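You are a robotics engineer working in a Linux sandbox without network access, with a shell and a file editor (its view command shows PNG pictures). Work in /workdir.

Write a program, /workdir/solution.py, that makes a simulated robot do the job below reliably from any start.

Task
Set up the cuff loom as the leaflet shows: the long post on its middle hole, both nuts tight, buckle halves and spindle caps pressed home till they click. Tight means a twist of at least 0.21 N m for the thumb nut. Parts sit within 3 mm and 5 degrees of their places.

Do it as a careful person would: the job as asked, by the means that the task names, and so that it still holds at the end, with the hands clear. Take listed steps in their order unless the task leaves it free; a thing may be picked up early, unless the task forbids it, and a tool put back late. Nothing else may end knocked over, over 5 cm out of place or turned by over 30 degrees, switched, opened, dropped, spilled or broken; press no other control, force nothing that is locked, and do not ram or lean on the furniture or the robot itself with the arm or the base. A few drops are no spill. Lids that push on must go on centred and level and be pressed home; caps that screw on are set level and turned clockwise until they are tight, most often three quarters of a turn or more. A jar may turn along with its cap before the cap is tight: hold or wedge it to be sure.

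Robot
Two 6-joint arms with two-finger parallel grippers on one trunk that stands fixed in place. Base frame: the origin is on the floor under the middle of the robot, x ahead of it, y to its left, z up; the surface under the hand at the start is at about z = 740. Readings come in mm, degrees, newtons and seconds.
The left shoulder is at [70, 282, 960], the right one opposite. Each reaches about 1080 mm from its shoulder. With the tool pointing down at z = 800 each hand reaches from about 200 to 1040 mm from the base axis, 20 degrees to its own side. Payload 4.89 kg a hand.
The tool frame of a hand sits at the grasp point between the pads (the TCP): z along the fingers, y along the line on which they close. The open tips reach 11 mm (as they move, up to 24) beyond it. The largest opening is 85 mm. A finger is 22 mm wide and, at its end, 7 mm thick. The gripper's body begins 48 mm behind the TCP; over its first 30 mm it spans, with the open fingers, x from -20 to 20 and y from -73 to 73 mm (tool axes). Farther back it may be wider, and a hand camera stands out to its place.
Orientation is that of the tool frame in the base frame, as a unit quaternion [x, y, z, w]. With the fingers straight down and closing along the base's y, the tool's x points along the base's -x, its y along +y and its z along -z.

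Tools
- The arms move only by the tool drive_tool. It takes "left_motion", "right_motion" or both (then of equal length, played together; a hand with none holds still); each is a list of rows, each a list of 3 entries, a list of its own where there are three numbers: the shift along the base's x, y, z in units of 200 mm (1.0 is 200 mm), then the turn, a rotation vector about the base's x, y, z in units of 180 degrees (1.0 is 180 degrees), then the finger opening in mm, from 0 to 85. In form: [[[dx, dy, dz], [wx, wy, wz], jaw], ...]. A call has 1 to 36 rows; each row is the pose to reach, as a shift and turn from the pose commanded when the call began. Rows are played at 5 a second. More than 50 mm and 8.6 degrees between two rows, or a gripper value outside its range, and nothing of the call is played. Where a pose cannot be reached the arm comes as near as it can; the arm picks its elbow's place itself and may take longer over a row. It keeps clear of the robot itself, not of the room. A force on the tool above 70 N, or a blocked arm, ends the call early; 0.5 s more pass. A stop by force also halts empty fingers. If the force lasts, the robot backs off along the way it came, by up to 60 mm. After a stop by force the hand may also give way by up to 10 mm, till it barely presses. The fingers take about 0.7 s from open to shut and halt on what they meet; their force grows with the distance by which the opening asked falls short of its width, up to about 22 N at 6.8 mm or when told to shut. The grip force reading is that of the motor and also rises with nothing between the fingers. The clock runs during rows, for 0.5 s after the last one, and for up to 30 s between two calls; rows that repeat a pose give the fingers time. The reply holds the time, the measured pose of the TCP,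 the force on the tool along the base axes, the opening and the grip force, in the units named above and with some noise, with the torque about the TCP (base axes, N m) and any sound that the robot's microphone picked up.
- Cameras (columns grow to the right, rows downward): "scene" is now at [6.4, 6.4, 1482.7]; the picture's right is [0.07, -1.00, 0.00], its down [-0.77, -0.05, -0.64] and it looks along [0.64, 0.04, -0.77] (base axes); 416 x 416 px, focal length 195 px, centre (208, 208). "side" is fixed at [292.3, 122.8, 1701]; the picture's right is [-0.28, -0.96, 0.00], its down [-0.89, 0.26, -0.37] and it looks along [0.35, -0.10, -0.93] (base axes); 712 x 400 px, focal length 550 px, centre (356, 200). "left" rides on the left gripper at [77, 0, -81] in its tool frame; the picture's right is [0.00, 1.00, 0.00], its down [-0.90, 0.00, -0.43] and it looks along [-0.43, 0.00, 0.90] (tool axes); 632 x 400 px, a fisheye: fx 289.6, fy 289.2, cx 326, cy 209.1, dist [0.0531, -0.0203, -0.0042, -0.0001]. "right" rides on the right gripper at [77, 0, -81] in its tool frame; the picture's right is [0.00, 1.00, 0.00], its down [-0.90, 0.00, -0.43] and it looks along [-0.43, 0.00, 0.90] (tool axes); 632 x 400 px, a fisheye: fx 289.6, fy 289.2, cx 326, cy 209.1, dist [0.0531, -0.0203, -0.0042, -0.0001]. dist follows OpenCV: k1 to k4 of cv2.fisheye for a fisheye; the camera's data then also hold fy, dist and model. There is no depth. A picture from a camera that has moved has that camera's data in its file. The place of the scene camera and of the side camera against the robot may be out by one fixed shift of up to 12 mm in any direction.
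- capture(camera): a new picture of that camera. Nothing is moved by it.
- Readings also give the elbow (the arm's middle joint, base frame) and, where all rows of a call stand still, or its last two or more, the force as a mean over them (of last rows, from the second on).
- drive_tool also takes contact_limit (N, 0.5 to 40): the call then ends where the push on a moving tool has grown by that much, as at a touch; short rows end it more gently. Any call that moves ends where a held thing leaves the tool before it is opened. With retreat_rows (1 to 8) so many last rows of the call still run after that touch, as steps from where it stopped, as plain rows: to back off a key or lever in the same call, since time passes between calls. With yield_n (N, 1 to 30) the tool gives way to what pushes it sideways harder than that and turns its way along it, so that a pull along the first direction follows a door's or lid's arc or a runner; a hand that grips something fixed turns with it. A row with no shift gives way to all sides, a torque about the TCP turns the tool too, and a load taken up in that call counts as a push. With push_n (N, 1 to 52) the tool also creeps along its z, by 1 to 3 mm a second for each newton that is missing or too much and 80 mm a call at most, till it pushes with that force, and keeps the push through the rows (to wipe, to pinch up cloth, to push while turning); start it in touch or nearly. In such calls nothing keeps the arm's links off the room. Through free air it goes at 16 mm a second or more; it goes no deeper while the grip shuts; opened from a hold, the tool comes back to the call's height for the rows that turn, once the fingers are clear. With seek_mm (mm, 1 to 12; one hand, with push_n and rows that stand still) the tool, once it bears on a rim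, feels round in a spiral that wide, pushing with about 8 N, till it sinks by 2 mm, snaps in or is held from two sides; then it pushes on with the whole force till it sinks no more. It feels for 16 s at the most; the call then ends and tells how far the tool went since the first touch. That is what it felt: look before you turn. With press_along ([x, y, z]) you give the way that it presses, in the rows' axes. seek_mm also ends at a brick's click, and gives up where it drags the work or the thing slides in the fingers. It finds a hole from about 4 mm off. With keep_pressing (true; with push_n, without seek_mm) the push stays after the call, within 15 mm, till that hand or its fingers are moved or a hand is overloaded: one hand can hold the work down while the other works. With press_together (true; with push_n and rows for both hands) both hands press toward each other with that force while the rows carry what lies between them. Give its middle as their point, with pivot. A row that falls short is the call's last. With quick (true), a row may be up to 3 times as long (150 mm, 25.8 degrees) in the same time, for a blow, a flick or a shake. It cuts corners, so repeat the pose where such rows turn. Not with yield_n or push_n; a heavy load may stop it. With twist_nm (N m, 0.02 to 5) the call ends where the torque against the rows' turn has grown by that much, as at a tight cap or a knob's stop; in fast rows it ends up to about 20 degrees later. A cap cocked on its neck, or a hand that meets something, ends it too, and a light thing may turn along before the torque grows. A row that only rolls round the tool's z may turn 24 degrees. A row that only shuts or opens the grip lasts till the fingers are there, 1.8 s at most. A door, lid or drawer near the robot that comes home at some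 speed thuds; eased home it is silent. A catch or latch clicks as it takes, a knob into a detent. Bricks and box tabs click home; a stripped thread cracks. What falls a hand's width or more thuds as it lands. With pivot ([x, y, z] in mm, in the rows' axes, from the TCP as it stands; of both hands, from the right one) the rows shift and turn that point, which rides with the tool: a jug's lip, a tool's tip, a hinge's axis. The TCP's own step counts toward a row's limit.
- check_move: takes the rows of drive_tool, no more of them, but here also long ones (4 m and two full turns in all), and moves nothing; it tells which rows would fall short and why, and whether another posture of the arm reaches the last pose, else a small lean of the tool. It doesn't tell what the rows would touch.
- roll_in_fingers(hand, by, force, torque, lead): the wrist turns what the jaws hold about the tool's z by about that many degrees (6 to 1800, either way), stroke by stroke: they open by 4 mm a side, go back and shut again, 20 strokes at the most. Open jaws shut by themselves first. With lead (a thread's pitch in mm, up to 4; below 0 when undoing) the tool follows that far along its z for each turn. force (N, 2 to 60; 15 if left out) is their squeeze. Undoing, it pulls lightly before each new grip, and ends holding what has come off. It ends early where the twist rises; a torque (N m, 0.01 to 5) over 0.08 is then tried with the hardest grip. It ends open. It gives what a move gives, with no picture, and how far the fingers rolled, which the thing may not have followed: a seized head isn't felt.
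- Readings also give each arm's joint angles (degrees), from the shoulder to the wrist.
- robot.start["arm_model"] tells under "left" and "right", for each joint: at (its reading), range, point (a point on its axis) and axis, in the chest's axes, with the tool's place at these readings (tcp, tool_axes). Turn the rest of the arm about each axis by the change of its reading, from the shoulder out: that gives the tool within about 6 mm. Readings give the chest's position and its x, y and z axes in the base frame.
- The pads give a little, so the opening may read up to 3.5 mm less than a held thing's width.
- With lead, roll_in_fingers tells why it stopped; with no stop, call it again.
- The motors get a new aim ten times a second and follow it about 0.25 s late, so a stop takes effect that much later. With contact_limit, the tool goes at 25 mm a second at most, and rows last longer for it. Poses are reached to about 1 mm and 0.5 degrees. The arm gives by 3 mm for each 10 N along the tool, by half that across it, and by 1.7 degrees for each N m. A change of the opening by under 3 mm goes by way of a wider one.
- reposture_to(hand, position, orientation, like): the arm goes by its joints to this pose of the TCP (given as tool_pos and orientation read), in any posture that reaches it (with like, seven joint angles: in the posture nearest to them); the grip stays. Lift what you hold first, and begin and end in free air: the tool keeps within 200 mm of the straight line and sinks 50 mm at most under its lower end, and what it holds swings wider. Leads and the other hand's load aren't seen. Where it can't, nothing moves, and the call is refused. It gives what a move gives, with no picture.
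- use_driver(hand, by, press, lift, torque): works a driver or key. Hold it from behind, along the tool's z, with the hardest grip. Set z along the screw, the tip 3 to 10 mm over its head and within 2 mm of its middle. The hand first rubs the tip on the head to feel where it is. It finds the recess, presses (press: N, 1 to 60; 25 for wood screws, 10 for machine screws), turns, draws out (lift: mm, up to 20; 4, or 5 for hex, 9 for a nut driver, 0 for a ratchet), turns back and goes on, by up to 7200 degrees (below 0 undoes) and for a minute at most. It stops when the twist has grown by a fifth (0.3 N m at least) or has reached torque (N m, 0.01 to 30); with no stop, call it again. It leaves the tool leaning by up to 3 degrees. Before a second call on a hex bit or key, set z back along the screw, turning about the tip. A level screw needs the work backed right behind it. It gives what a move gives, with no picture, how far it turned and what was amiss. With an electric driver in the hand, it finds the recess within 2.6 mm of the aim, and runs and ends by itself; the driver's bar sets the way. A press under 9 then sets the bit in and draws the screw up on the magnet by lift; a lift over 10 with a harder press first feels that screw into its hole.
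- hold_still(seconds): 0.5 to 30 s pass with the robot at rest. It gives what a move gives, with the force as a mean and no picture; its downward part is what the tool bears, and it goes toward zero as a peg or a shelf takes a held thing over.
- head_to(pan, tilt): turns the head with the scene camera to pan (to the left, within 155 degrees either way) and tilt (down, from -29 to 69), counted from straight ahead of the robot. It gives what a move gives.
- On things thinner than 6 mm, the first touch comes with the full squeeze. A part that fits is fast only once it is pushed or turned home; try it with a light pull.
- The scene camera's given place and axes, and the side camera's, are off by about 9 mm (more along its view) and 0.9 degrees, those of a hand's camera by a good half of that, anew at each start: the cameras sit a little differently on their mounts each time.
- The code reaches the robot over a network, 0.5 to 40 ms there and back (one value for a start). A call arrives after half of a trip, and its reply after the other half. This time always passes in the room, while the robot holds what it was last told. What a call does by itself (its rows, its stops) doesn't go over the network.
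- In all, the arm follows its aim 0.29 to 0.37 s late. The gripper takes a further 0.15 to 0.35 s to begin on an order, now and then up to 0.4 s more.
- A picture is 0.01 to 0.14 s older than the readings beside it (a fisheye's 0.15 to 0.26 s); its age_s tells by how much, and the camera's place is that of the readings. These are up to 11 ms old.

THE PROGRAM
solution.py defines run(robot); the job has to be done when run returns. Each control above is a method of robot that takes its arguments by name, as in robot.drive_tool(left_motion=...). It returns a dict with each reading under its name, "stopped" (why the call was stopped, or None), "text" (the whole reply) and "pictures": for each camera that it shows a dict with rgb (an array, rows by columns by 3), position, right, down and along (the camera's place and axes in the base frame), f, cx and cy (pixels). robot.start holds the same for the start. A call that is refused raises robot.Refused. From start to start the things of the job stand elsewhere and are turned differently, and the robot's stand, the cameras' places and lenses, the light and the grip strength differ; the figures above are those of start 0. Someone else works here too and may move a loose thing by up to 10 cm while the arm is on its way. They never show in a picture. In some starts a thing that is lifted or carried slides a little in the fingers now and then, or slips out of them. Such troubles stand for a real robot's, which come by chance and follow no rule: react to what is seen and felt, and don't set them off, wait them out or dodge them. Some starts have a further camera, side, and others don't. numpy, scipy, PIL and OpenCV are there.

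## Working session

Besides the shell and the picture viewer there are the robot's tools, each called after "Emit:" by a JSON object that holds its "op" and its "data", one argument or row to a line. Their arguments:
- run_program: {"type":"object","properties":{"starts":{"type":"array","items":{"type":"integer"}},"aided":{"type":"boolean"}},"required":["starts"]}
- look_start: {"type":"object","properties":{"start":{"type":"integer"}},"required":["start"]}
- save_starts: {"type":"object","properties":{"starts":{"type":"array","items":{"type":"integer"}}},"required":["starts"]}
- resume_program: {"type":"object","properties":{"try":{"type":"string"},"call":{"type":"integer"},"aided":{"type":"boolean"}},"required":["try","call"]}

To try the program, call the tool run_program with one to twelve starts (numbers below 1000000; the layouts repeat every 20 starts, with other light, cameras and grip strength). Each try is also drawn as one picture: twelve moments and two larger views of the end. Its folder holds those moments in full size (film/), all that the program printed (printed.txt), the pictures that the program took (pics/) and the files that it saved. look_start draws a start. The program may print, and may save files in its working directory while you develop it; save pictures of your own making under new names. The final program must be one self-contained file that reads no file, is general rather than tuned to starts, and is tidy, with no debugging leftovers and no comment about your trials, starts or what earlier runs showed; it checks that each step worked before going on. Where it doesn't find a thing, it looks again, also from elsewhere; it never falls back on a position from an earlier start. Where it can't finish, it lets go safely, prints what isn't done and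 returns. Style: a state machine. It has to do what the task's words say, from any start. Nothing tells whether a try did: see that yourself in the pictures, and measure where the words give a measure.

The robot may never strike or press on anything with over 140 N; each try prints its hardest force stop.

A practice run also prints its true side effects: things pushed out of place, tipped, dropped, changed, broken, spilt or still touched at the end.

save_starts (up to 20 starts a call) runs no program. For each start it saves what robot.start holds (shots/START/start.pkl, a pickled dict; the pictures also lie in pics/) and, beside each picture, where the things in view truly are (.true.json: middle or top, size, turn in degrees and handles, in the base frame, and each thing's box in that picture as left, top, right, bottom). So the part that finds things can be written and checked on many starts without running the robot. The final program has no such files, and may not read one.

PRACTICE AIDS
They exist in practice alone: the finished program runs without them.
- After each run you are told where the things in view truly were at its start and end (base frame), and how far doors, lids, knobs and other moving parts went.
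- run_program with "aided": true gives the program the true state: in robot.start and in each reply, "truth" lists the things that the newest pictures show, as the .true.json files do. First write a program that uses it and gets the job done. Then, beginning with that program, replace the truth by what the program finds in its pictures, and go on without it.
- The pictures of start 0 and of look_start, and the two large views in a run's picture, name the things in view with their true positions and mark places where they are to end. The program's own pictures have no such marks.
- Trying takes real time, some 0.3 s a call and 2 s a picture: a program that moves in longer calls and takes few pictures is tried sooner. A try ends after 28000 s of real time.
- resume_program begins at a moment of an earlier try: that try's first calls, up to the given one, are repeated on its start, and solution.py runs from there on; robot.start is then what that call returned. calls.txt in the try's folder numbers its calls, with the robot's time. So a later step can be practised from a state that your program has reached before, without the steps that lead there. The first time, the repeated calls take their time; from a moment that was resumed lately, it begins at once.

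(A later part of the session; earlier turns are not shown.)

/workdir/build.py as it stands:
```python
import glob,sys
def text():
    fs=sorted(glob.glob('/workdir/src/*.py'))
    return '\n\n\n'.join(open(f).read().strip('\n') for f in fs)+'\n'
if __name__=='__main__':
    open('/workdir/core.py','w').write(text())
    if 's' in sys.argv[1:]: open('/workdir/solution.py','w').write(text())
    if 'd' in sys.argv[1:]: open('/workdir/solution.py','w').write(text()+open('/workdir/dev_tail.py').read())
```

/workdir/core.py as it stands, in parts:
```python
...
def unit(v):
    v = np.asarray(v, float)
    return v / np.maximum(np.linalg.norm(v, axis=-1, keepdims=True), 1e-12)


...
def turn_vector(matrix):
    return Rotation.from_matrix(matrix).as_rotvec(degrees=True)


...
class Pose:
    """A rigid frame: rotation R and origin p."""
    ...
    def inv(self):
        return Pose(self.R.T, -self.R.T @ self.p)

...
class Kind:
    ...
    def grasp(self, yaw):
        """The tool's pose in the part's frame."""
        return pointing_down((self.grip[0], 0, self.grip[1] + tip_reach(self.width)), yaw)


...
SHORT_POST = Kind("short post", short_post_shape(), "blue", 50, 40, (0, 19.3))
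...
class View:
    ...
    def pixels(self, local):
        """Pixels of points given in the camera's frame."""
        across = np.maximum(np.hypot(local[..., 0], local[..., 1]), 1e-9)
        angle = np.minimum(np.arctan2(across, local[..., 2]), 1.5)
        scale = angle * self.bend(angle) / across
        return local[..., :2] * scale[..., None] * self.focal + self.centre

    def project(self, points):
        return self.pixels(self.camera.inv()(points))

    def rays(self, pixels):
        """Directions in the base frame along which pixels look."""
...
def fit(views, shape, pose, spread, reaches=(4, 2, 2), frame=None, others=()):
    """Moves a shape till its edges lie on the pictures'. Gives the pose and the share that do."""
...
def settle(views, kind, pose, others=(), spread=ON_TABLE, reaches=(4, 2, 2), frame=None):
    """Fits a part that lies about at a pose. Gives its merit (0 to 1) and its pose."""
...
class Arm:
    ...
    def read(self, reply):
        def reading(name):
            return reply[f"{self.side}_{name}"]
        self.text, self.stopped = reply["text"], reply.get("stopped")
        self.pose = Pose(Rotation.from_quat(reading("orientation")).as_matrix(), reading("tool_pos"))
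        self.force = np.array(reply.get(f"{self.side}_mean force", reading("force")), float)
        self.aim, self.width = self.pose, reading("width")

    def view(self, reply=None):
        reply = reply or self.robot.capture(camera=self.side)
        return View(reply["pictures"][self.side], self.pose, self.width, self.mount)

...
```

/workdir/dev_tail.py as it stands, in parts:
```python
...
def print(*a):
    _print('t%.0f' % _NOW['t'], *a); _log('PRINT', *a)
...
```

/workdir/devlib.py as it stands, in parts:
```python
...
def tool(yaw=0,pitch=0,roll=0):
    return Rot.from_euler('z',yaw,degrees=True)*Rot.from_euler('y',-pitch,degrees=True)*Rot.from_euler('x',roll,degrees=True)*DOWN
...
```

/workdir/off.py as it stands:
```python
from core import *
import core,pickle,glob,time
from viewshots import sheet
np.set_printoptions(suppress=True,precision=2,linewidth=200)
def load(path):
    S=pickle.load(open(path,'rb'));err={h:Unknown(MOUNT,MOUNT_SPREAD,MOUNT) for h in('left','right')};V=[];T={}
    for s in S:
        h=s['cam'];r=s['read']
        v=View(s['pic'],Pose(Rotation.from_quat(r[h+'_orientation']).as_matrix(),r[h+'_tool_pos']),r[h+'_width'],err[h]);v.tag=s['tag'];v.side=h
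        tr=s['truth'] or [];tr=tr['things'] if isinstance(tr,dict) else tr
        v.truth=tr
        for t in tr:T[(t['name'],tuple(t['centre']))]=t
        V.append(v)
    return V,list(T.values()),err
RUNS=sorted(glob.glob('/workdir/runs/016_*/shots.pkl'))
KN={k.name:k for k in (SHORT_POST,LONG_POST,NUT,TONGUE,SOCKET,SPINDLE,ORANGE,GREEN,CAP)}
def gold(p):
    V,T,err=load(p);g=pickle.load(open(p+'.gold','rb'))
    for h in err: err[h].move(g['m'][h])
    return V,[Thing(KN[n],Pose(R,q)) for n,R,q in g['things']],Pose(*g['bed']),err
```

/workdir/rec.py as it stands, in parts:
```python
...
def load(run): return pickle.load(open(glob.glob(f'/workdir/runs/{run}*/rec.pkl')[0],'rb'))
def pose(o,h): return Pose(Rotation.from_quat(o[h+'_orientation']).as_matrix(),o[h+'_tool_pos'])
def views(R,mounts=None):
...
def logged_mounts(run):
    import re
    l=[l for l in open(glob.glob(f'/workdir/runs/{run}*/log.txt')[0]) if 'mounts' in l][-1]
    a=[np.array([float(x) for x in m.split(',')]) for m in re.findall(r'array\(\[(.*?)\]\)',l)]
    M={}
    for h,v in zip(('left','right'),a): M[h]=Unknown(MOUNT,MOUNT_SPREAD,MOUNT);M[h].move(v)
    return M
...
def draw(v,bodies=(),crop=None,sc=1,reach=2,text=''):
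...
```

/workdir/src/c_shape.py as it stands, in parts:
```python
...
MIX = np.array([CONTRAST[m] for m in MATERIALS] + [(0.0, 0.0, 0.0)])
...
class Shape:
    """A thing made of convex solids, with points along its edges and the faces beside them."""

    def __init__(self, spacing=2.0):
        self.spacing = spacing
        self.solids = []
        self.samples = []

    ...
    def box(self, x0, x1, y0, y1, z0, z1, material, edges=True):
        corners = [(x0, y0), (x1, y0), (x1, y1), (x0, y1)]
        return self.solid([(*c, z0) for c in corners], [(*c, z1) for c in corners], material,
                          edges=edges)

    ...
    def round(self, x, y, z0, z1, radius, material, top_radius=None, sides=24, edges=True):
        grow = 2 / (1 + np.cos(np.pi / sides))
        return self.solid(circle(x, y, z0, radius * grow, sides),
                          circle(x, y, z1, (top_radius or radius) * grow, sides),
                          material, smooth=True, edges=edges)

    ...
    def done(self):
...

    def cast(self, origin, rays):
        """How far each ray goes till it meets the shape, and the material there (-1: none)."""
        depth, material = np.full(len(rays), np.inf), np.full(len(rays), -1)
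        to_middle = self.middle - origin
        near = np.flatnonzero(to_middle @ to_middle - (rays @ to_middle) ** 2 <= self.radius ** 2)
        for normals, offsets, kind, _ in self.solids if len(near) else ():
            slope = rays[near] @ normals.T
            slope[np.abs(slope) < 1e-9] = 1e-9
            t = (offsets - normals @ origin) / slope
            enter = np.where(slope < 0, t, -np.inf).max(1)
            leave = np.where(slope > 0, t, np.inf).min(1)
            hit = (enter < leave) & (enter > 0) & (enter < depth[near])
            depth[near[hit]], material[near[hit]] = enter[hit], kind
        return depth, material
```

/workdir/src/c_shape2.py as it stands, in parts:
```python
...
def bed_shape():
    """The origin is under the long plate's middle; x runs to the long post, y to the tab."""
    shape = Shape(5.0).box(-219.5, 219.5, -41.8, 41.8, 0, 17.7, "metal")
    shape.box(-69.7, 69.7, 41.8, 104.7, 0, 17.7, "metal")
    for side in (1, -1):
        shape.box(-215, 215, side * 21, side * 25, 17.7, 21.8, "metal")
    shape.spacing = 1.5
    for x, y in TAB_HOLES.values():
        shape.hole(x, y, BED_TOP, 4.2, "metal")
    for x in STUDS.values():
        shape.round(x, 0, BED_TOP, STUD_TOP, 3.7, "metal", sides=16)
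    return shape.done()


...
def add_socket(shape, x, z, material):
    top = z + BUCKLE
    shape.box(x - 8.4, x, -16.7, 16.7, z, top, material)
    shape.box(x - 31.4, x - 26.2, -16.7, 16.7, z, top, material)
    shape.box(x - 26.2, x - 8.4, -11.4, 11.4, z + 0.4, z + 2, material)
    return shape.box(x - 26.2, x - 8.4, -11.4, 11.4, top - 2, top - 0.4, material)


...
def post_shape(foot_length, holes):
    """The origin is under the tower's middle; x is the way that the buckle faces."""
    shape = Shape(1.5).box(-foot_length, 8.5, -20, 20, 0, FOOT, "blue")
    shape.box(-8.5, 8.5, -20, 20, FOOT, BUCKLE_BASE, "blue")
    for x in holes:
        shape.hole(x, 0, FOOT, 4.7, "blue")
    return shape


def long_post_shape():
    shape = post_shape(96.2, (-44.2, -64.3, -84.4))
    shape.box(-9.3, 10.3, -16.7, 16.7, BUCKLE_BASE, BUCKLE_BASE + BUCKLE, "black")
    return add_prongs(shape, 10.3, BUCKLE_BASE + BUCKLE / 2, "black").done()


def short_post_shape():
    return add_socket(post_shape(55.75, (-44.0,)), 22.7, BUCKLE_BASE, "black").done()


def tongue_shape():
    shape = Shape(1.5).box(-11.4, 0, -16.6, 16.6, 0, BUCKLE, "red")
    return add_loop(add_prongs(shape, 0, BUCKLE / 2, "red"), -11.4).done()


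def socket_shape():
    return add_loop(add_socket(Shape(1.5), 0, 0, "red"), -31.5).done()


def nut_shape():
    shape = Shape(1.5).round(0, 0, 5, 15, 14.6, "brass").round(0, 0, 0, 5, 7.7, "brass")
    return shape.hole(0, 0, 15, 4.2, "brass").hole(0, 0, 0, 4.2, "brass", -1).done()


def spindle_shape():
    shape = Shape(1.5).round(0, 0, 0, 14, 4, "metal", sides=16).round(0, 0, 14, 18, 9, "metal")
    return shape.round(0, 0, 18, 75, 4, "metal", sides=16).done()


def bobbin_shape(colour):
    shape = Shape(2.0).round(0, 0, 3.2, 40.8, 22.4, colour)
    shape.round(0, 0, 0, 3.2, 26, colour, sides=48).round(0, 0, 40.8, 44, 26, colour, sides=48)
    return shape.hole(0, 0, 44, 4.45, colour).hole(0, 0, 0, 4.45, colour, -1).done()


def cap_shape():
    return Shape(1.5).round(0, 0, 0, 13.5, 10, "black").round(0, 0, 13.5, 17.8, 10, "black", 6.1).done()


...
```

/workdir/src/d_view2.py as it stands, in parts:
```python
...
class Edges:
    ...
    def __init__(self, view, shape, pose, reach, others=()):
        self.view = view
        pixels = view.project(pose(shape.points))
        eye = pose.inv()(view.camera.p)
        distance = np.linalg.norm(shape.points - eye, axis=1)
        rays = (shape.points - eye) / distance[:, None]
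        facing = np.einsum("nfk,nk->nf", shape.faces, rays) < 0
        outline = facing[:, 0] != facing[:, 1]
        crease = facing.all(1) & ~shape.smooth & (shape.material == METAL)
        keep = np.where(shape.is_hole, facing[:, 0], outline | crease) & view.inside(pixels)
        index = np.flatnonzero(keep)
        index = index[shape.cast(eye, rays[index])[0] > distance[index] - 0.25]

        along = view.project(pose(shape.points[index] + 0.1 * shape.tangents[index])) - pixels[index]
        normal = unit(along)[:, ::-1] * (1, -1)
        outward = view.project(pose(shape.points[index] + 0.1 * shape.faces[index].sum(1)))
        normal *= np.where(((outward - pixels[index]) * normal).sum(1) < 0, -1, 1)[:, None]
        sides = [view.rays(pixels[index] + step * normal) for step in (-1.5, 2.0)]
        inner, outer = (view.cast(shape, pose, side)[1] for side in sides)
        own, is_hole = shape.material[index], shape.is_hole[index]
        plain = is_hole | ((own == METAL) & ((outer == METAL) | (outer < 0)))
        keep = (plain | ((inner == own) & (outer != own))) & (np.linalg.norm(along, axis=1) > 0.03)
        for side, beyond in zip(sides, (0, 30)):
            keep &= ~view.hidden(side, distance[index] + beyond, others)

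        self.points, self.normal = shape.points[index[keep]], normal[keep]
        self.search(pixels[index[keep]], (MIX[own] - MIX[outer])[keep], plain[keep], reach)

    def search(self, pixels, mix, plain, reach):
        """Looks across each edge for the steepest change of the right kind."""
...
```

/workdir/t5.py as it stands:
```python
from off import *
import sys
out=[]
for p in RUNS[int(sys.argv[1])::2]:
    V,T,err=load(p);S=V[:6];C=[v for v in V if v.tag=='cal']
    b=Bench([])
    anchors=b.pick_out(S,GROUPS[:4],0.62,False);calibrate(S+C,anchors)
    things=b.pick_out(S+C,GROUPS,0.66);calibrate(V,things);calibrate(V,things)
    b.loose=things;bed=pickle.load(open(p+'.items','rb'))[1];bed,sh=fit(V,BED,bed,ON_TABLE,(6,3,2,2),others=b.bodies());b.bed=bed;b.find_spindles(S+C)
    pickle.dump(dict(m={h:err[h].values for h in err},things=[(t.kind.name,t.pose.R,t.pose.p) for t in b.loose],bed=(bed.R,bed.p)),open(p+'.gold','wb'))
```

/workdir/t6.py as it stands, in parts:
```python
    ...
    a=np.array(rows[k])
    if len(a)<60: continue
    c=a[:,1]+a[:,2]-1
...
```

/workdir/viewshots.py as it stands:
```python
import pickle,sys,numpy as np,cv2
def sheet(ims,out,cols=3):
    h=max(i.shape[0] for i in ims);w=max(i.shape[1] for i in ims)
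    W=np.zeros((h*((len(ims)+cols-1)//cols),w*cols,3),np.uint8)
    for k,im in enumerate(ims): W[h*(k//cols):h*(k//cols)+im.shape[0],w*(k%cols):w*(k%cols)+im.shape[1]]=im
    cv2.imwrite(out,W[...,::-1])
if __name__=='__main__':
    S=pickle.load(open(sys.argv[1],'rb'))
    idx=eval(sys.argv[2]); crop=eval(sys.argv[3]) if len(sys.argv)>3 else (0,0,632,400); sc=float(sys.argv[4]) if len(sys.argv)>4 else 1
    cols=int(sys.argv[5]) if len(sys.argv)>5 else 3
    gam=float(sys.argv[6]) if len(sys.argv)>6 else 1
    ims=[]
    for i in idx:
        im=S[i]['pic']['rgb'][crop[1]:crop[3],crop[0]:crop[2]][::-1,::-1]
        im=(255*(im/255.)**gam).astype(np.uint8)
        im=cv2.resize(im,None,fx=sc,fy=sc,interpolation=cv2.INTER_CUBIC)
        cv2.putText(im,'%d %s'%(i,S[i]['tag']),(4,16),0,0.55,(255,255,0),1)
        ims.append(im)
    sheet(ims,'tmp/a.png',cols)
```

```bash
cd /workdir && python3 - <<'E'
s=open('src/c_shape.py').read()
s=s.replace('''    def __init__(self, spacing=2.0):
        self.spacing = spacing''','''    def __init__(self, spacing=2.0, rounding=0.0):
        self.spacing, self.rounding = spacing, rounding''')
s=s.replace('''    def cast(self''','''    def rounded(self, index, rays):
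        """Where these points of the outline show along these rays, the edges being rounded."""
        faces, side = self.faces[index], unit(np.cross(rays, self.tangents[index]))
        inward = faces.sum(1) / (1 + faces.prod(1).sum(1))[:, None]
        side *= np.sign((side * inward).sum(1))[:, None]
        outline = (np.einsum("nfk,nk->nf", faces, rays).prod(1) < 0) & ~self.is_hole[index]
        return self.points[index] + self.rounding * (side - inward) * outline[:, None]

    def cast(self''')
open('src/c_shape.py','w').write(s)
s=open('src/d_view2.py').read()
s=s.replace('''        self.points, self.normal = shape.points[index[keep]], normal[keep]
        self.search(pixels[index[keep]], (MIX''','''        self.points, self.normal = shape.rounded(index[keep], rays[index[keep]]), normal[keep]
        self.search(view.project(pose(self.points)), (MIX''')
open('src/d_view2.py','w').write(s)
s=open('src/c_shape2.py').read()
s=s.replace('shape = Shape(1.5).box(-foot_length','shape = Shape(1.5, 1.1).box(-foot_length')
s=s.replace('shape = Shape(1.5).box(-11.4','shape = Shape(1.5, 0.7).box(-11.4').replace('add_socket(Shape(1.5), 0','add_socket(Shape(1.5, 0.7), 0')
s=s.replace('Shape(1.5).round(0, 0, 5, 15, 14.6','Shape(1.5, 0.7).round(0, 0, 5, 15, 14.6')
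s=s.replace('Shape(2.0).round(0, 0, 3.2','Shape(2.0, 0.6).round(0, 0, 3.2')
s=s.replace('return Shape(1.5).round(0, 0, 0, 13.5, 10, "black").round(0, 0, 13.5, 17.8, 10, "black", 6.1)','return Shape(1.5, 0.4).round(0, 0, 0, 13.5, 9.85, "black").round(0, 0, 13.5, 17.8, 9.85, "black", 6.1)')
s=s.replace('''    return shape.round(0, 0, 18, 75, 4, "metal", sides=16).done()''','''    shape.round(0, 0, 18, 73.8, 3.9, "metal", sides=16)
    return shape.round(0, 0, 73.8, 75, 3.9, "metal", 2.8, sides=16).done()''')
s=s.replace('post_shape(96.2,','post_shape(96.3,').replace('post_shape(55.75,','post_shape(55.95,')
s=s.replace('Shape(5.0).box(-219.5, 219.5, -41.8, 41.8, 0, 17.7, "metal")','Shape(5.0).box(-219.5, 219.5, -41.8, 41.8, 0, 17.7, "metal")').replace('shape.box(-69.7, 69.7, 41.8, 104.7','shape.box(-69.9, 69.9, 41.8, 104.9')
open('src/c_shape2.py','w').write(s)
E
python3 build.py; (OMP_NUM_THREADS=1 python3 t5.py 0 & OMP_NUM_THREADS=1 python3 t5.py 1; wait); sed -i 's/if len(a)<60: continue/if len(a)<150 or abs(np.median(a[:,0]))<0.2: continue/' t6.py; python3 t6.py 'short post' 'long post' 'thumb nut' 'spindle cap' 'orange bobbin' spindle 'buckle tongue' 'buckle socket' | sed "s/np.True_/T/;s/np.False_/F/;s/'//g"
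python3 - <<'E'
from rec import *
for run in ('017_start40','017_start41','017_start42','017_start43'):
    R=load(run);V,M=views(R,logged_mounts(run))
    L=open(glob.glob(f'runs/{run}/log.txt')[0]).read().split('\n')
    ih=[l for l in L if 'in_hand' in l]
    p=[float(x) for x in ih[0].split('[')[1].split(']')[0].split()]
    v=V[12];pre=v.tool@Pose(SHORT_POST.grasp(180).inv().R,p)
    for sp in ((2,0.3,0.7,0.3,2,0.3),(2,0.3,0,0,0,0.3)):
        m,q=settle([v],SHORT_POST,pre,(),sp,frame=v.tool@Pose(p=(0,0,12)))
        print(run,'%.2f'%m,pre.inv()(q.p),'hole',pre.inv()(q([-44,0,4]))-[-44,0,4],turn_vector(pre.R.T@q.R))
E
```

```text
(buckle socket, red, x, 11.0, 12.0) 198 out by 0.21 sd 0.24 | 0.11 0.26   - 
(buckle socket, red, x, 17.0, 9.0) 171 out by 0.28 sd 0.31 | 0.19 0.47   - 
(buckle tongue, red, x, 2.0, 3.0) 194 out by -0.44 sd 0.62 | -0.09   -    - 
(buckle tongue, red, x, 2.0, 9.0) 175 out by 0.24 sd 0.16 | 0.22   -    - 
(buckle tongue, red, y, -25.0, 9.0) 301 out by 0.21 sd 0.17 | 0.22 0.19   - 
(long post, black, x, 10.0, 52.0) 216 out by 0.22 sd 0.35 | 0.13 0.71   - 
(long post, black, y, 10.0, 61.0) 173 out by -0.20 sd 0.26 |   -  -0.20   - 
(long post, blue, x, 20.0, 0.0) 198 out by -0.20 sd 0.26 |   -  -0.20   - 
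(long post, blue, x, 20.0, 1.0) 1072 out by -0.38 sd 0.52 | -0.34 -0.22   - 
(long post, blue, y, -96.0, 1.0) 186 out by -0.52 sd 0.63 | -0.52 0.01   - 
(long post, blue, y, 8.0, 1.0) 154 out by -0.25 sd 0.61 | -0.30 -0.13   - 
(long post, hole, 8, -2, x+) 204 out by 0.28 sd 0.36 |   -  0.39 0.13
(long post, hole, 8, -3, x+) 213 out by 0.23 sd 0.33 |   -  0.40 0.02
(orange bobbin, F, 26, 0) 294 out by -0.25 sd 0.24 | -0.19 -0.25   - 
(short post, black, x, 11.0, 60.0) 404 out by 0.42 sd 0.47 | 0.49 0.28   - 
(short post, black, x, 17.0, 60.0) 380 out by 0.22 sd 0.28 | 0.24   -    - 
(short post, black, y, -9.0, 60.0) 207 out by 0.24 sd 0.40 | 0.41 0.04   - 
(short post, black, y, 23.0, 49.0) 268 out by 0.27 sd 0.29 | 0.26 0.37   - 
(short post, blue, x, 20.0, 1.0) 624 out by -0.23 sd 0.55 | -0.25 0.04   - 
(short post, blue, x, 20.0, 48.0) 296 out by -0.21 sd 0.21 | -0.19 -0.12   - 
(short post, blue, y, -56.0, 1.0) 171 out by -0.22 sd 0.21 | -0.22 -0.11   - 
(short post, blue, y, 8.0, 1.0) 184 out by 0.40 sd 0.43 | 0.38 0.49   - 
(spindle cap, F, 9, 14) 655 out by 0.38 sd 0.36 | 0.50 0.15   - 
(spindle, F, 4, 74) 1174 out by -0.20 sd 0.74 | -0.11 -0.30   - 
(thumb nut, F, 15, 6) 329 out by -0.95 sd 0.50 | -1.03   -    - 
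(thumb nut, T, 15, 0) 509 out by -0.32 sd 0.45 |   -  -0.32   - 
017_start40 0.90 [ 0.29  0.13 -0.16] hole [ 0.25  0.04 -0.58] [-0.04 -0.55  0.12]
017_start40 0.89 [-0.09  0.1   0.  ] hole [-0.09  0.03  0.  ] [0.   0.   0.09]
017_start41 0.89 [0.68 0.   0.19] hole [ 0.63  0.02 -0.37] [ 0.02 -0.73 -0.03]
017_start41 0.89 [0.17 0.02 0.  ] hole [0.17 0.02 0.  ] [ 0.  0. -0.]
017_start42 0.88 [ 0.21 -0.21 -0.3 ] hole [ 0.15 -0.37 -0.97] [-0.12 -0.87  0.22]
017_start42 0.88 [-0.39 -0.21  0.  ] hole [-0.39 -0.36  0.  ] [ 0.  -0.   0.2]
017_start43 0.94 [0.97 0.09 0.1 ] hole [ 0.84  0.12 -1.65] [ 0.06 -2.27 -0.04]
017_start43 0.88 [0.3  0.07 0.  ] hole [0.3  0.09 0.  ] [ 0.   -0.   -0.04]
```

```bash
cd /workdir && grep -h 'settle aim' runs/017_start4[23]/log.txt | cut -c1-200; python3 - <<'E'
from rec import *
for run in ('017_start42','017_start43'):
    R=load(run);V,M=views(R,logged_mounts(run))
    for k in (12,13): print(run,k,180-V[k].tool.tilt,[t for t in V[k].truth if 'short' in t['name']])
E
grep -h -A14 'STATE insert long' runs/017_start4[23]/log.txt | cut -c1-170 | grep -v capture
```

```text
     settle aim short post merit 0.94 [549.89 -19.08 839.59] yaw -96.1 tilt 2.5 moved [-0.21  0.12 -1.14] truth-est [-0.02  0.4   0.6 ] tilt 90
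     settle aim short post merit 0.93 [549.03 -17.24 839.64] yaw -96.6 tilt 0.2 moved [-0.02 -0.04 -0.01] truth-est [ 0.17 -0.21  0.83] tilt 92
     settle aim long post merit 0.89 [ 536.01 -138.41  840.21] yaw 83.0 tilt 0.3 moved [-0.37  0.   -0.06] truth-est [-0.4   0.06  0.3 ] tilt 90
     settle aim thumb nut merit 0.91 [606.9   79.95 839.19] yaw 23.6 tilt 0.4 moved [ 0.25 -0.03 -0.31] truth-est [0.04 0.07 0.31] tilt 1
     settle aim thumb nut merit 0.81 [609.59  80.38 838.5 ] yaw -16.5 tilt 0.6 moved [ 0.4  -0.01 -0.3 ] truth-est [-0.66 -0.35  0.  ] tilt 0
     settle aim short post merit 0.93 [525.06 128.71 841.97] yaw -89.7 tilt 1.9 moved [ 0.03 -0.13 -0.45] truth-est [ 0.29 -0.19  0.02] tilt 90
     settle aim short post merit 0.95 [521.94 132.17 840.36] yaw -89.7 tilt 0.2 moved [-0.03  0.09  0.12] truth-est [0.05 0.32 0.09] tilt 92
     settle aim long post merit 0.89 [523.76   9.44 840.07] yaw 90.2 tilt 0.4 moved [0.05 0.04 0.15] truth-est [ 0.15 -0.85 -0.83] tilt 90
     settle aim thumb nut merit 0.91 [565.56 233.38 841.35] yaw 0.2 tilt 0.4 moved [-0.03  0.02 -0.25] truth-est [-0.62 -0.37  0.15] tilt 0
     settle aim thumb nut merit 0.93 [522.45 279.16 838.84] yaw 90.6 tilt 0.9 moved [-0.08 -0.23 -0.47] truth-est [-0.42 -0.28  0.66] tilt 0
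017_start42 12 0.32412694719951674 [{'name': 'short post', 'centre': [552.0, -1.0, 870.0], 'size': [61.0, 40.0, 79.0], 'yaw': -127.0, 'tilt': 90, 'foot_top_z': [840.0, 901.0]}]
017_start42 13 2.2242413794413096 [{'name': 'short post', 'centre': [551.0, -1.0, 871.0], 'size': [61.0, 40.0, 79.0], 'yaw': 74.0, 'tilt': 92, 'foot_top_z': [839.0, 903.0]}]
017_start43 12 0.412931744630356 [{'name': 'short post', 'centre': [525.0, 146.0, 872.0], 'size': [61.0, 40.0, 79.0], 'yaw': -6.0, 'tilt': 90, 'foot_top_z': [842.0, 903.0]}]
017_start43 13 1.7189971605457117 [{'name': 'short post', 'centre': [522.0, 149.0, 871.0], 'size': [61.0, 40.0, 79.0], 'yaw': 98.0, 'tilt': 92, 'foot_top_z': [839.0, 903.0]}]
STATE insert long post t174
   #60 r t176 [ 528.5 -199.7  884. ] yaw -96.2 tilt 0.2 F [ 1.1 -0.8 -1.6] Tz 0.01 w 40.1 j6 -73.7 
   #61 r t179 [ 531.4 -196.9  832.7] yaw -96.1 tilt 0.4 F [ 0.  -0.5 -2.2] Tz 0.01 w 40.1 j6 -73.3 {'contact_limit': 4}
   #62 r t180 [ 530.2 -197.9  832.2] yaw -96.6 tilt 0.4 F [ 0.5 -0.6 -2.7] Tz 0.0 w 40.1 j6 -72.9 
   #63 r t181 [ 529.9 -198.9  829.6] yaw -96.1 tilt 0.3 F [-0.7 -0.3 -2.7] Tz 0.02 w 40.1 j6 -73.5 
   #64 r t182 [ 530.  -198.3  827.7] yaw -96.1 tilt 0.5 F [-0.8  0.5 -1.6] Tz -0.02 w 40.1 j6 -73.7 
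   #65 r t187 [ 530.3 -198.6  801.5] yaw -96.6 tilt 0.7 F [-0.9  0.3  0. ] Tz 0.01 w 40.1 j6 -73.0 {'contact_limit': 4} | stopped in row 19 (right hand): the force on the
STATE release long post t187
   #66 r t188 [ 530.3 -198.5  801.6] yaw -96.6 tilt 0.7 F [ 0.3 -0.7 -0.5] Tz -0.01 w 56.6 j6 -73.0 
   #67 r t190 [ 528.5 -198.   904.3] yaw -96.6 tilt 0.2 F [-0.2 -0.5  1.1] Tz 0.01 w 56.6 j6 -73.0 
STATE check long post t190
     settle measure long post merit 0.90 [ 529.2  -199.53  758.  ] yaw 82.8 tilt 0.0 moved [-0.82 -0.11  0.  ] truth-est [ 0.64  0.09 -0.55] tilt 90
PRINT long post: done
STATE choose long post t190
--
STATE insert long post t167
   #59 l t169 [523.6 -51.1 882.1] yaw -90.0 tilt 0.4 F [ 0.1  0.4 -0.8] Tz -0.01 w 40.1 j6 123.9 
   #60 l t172 [521.9 -51.3 832.3] yaw -89.5 tilt 0.1 F [ 0.  -0.2 -1.6] Tz 0.02 w 40.1 j6 124.4 {'contact_limit': 4}
   #61 l t173 [522.6 -51.3 828.9] yaw -89.5 tilt 0.1 F [-0.1  0.9 -1.5] Tz 0.0 w 40.1 j6 124.3 
   #62 l t174 [522.6 -50.5 828.3] yaw -90.0 tilt 0.4 F [ 0.   0.7 -0.7] Tz -0.02 w 40.1 j6 123.8 
   #63 l t175 [523.2 -50.6 825.4] yaw -89.4 tilt 0.3 F [-0.1  0.5 -2.6] Tz 0.04 w 40.1 j6 124.4 
   #64 l t179 [522.6 -51.7 800.1] yaw -90.0 tilt 0.2 F [ 0.7  0.2 -1. ] Tz 0.0 w 40.1 j6 123.9 {'contact_limit': 4} | stopped in row 19 (left hand): the force on the tool
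STATE release long post t179
   #65 l t181 [522.8 -52.6 800.1] yaw -90.0 tilt 0.3 F [-0.4 -0.1  0.1] Tz -0.01 w 56.3 j6 123.9 
   #66 l t183 [521.6 -51.8 906.4] yaw -90.0 tilt 0.2 F [0.1 0.  0.2] Tz -0.02 w 56.3 j6 123.9 
STATE check long post t183
     settle measure long post merit 0.84 [522.51 -51.58 758.  ] yaw 90.0 tilt 0.0 moved [-0.4  -0.99  0.  ] truth-est [ 0.5   0.38 -0.55] tilt 90
PRINT long post: done
STATE choose long post t183
```

```bash
cd /workdir
python3 - <<'E'
from rec import *
R=load('017_start40');m=R[0][2]['arm_model']
for j in m['left']['joints'] if 'joints' in m['left'] else m['left'].items(): print(j)
print({k:v for k,v in m['left'].items() if k!='joints'})
print(R[0][2]['left_tool_pos'])
R=load('017_start43')
print({o['stopped'] for n,k,o in R if o.get('stopped')})
print([ (k,v) for k,v in R[85][2].items() if k not in('truth','text')])
E
```

```text
('at', [5.92, 18.08, 0.0, 88.55, 106.64, 90.0, 5.92])
('range', [[-170.0, 170.0], [-95.0, 112.0], [0.0, 0.0], [2.0, 164.0], [-66.0, 273.0], [-170.0, 170.0], [-175.0, 175.0]])
('point', [[60.0, 420.0, 0.0], [45.8, 282.7, 0.0], [45.8, 282.7, 0.0], [190.5, 399.4, 404.0], [564.1, 360.7, 291.8], [551.0, 234.3, 291.8], [650.4, 224.0, 191.8]])
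('axis', [[0.0, 0.0, -1.0], [0.1032, 0.9947, 0.0], [0.0, 0.0, 0.0], [0.1032, 0.9947, 0.0], [-0.1032, -0.9947, 0.0], [0.9947, -0.1032, 0.0], [0.0, 0.0, 1.0]])
('slides', [False, False, False, False, False, False, False])
('tcp', [650.4, 224.0, 49.7])
('tool_axes', [[-1.0, 0.0, 0.0], [0.0, 1.0, 0.0], [0.0, 0.0, -1.0]])
{'at': [5.92, 18.08, 0.0, 88.55, 106.64, 90.0, 5.92], 'range': [[-170.0, 170.0], [-95.0, 112.0], [0.0, 0.0], [2.0, 164.0], [-66.0, 273.0], [-170.0, 170.0], [-175.0, 175.0]], 'point': [[60.0, 420.0, 0.0], [45.8, 282.7, 0.0], [45.8, 282.7, 0.0], [190.5, 399.4, 404.0], [564.1, 360.7, 291.8], [551.0, 234.3, 291.8], [650.4, 224.0, 191.8]], 'axis': [[0.0, 0.0, -1.0], [0.1032, 0.9947, 0.0], [0.0, 0.0, 0.0], [0.1032, 0.9947, 0.0], [-0.1032, -0.9947, 0.0], [0.9947, -0.1032, 0.0], [0.0, 0.0, 1.0]], 'slides': [False, False, False, False, False, False, False], 'tcp': [650.4, 224.0, 49.7], 'tool_axes': [[-1.0, 0.0, 0.0], [0.0, 1.0, 0.0], [0.0, 0.0, -1.0]]}
[650.2, 223.8, 1009.7]
{'stopped in row 5 (left hand): the held thing left the tool; the commanded pose is now the measured one', "stopped in row 19 (left hand): the force on the tool changed by as much as was asked; the commanded pose now lies on the row's line, as far along as the tool got", "stopped in row 12 (left hand): the force on the tool changed by as much as was asked; the commanded pose now lies on the row's line, as far along as the tool got", 'stopped in row 2 (left hand): the torque grew by the amount asked; the commanded pose is now the measured one', 'the jaws are shut, and hold nothing', 'stopped in row 13 (left hand): the torque grew by the amount asked; the commanded pose is now the measured one', 'stopped in row 3 (left hand): the torque grew by the amount asked; the commanded pose is now the measured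 one', "stopped in row 8 (left hand): the force on the tool changed by as much as was asked; the commanded pose now lies on the row's line, as far along as the tool got"}
[('stopped', None), ('time_s', 227.8), ('left_tool_pos', [522.6, 236.1, 805.3]), ('left_orientation', [0.379, 0.926, -0.001, 0.001]), ('left_force', [0.2, 0.1, -0.4]), ('left_mean force', [0.17, -0.81, 0.03]), ('left_ft_torque', [0.02, -0.01, 0.03]), ('left_width', 38.5), ('left_finger_force', 0.0), ('left_joint angles', [6.0, 19.7, 0.0, 123.3, 143.1, 89.9, -38.5]), ('left_elbow', [199.9, 400.5, 1361.5]), ('right_tool_pos', [431.0, -540.5, 998.6]), ('right_orientation', [0.0, 1.0, 0.001, -0.003]), ('right_force', [-0.7, 0.9, -0.1]), ('right_mean force', [0.14, 0.07, 0.11]), ('right_ft_torque', [-0.01, -0.01, 0.02]), ('right_width', 85.1), ('right_finger_force', 0.0), ('right_joint angles', [-38.0, -13.8, 0.0, 123.4, 109.3, 90.1, -38.0]), ('right_elbow', [-16.3, -349.8, 1372.0]), ("left joints allow a turn about the tool's z of", [130.0, -210.0]), ('chest position', [-0.1, -0.1, 960.0]), ('chest axes', [[1.0, 0.0, 0.0], [0.0, 1.0, 0.0], [0.0, 0.0, 1.0]]), ('head pan, tilt', [0.8, 52.3])]
```

```bash
cd /workdir; ls; wc -l src/*.py; cat build.py
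```

```text
__pycache__
build.py
cal0.py
cal1.py
core.py
dev_tail.py
devlib.py
dump.py
m1.py
m2.py
m3.py
m4.py
measure.py
mont.py
off.py
pics
rec.py
runs
shots
solution.py
src
src_old
start0
t1.py
t2.py
t3.py
t4.py
t5.py
t6.py
tmp
viewshots.py
xlib.py
   10 src/a_head.py
   80 src/b_geom.py
  112 src/c_shape.py
   99 src/c_shape2.py
   38 src/c_shape3.py
  165 src/d_view.py
   98 src/d_view2.py
  172 src/d_view3.py
  121 src/e_arm.py
  106 src/f_bench.py
   35 src/g_jobs.py
  267 src/h_work.py
 1303 total
import glob,sys
def text():
    fs=sorted(glob.glob('/workdir/src/*.py'))
    return '\n\n\n'.join(open(f).read().strip('\n') for f in fs)+'\n'
if __name__=='__main__':
    open('/workdir/core.py','w').write(text())
    if 's' in sys.argv[1:]: open('/workdir/solution.py','w').write(text())
    if 'd' in sys.argv[1:]: open('/workdir/solution.py','w').write(text()+open('/workdir/dev_tail.py').read())
```

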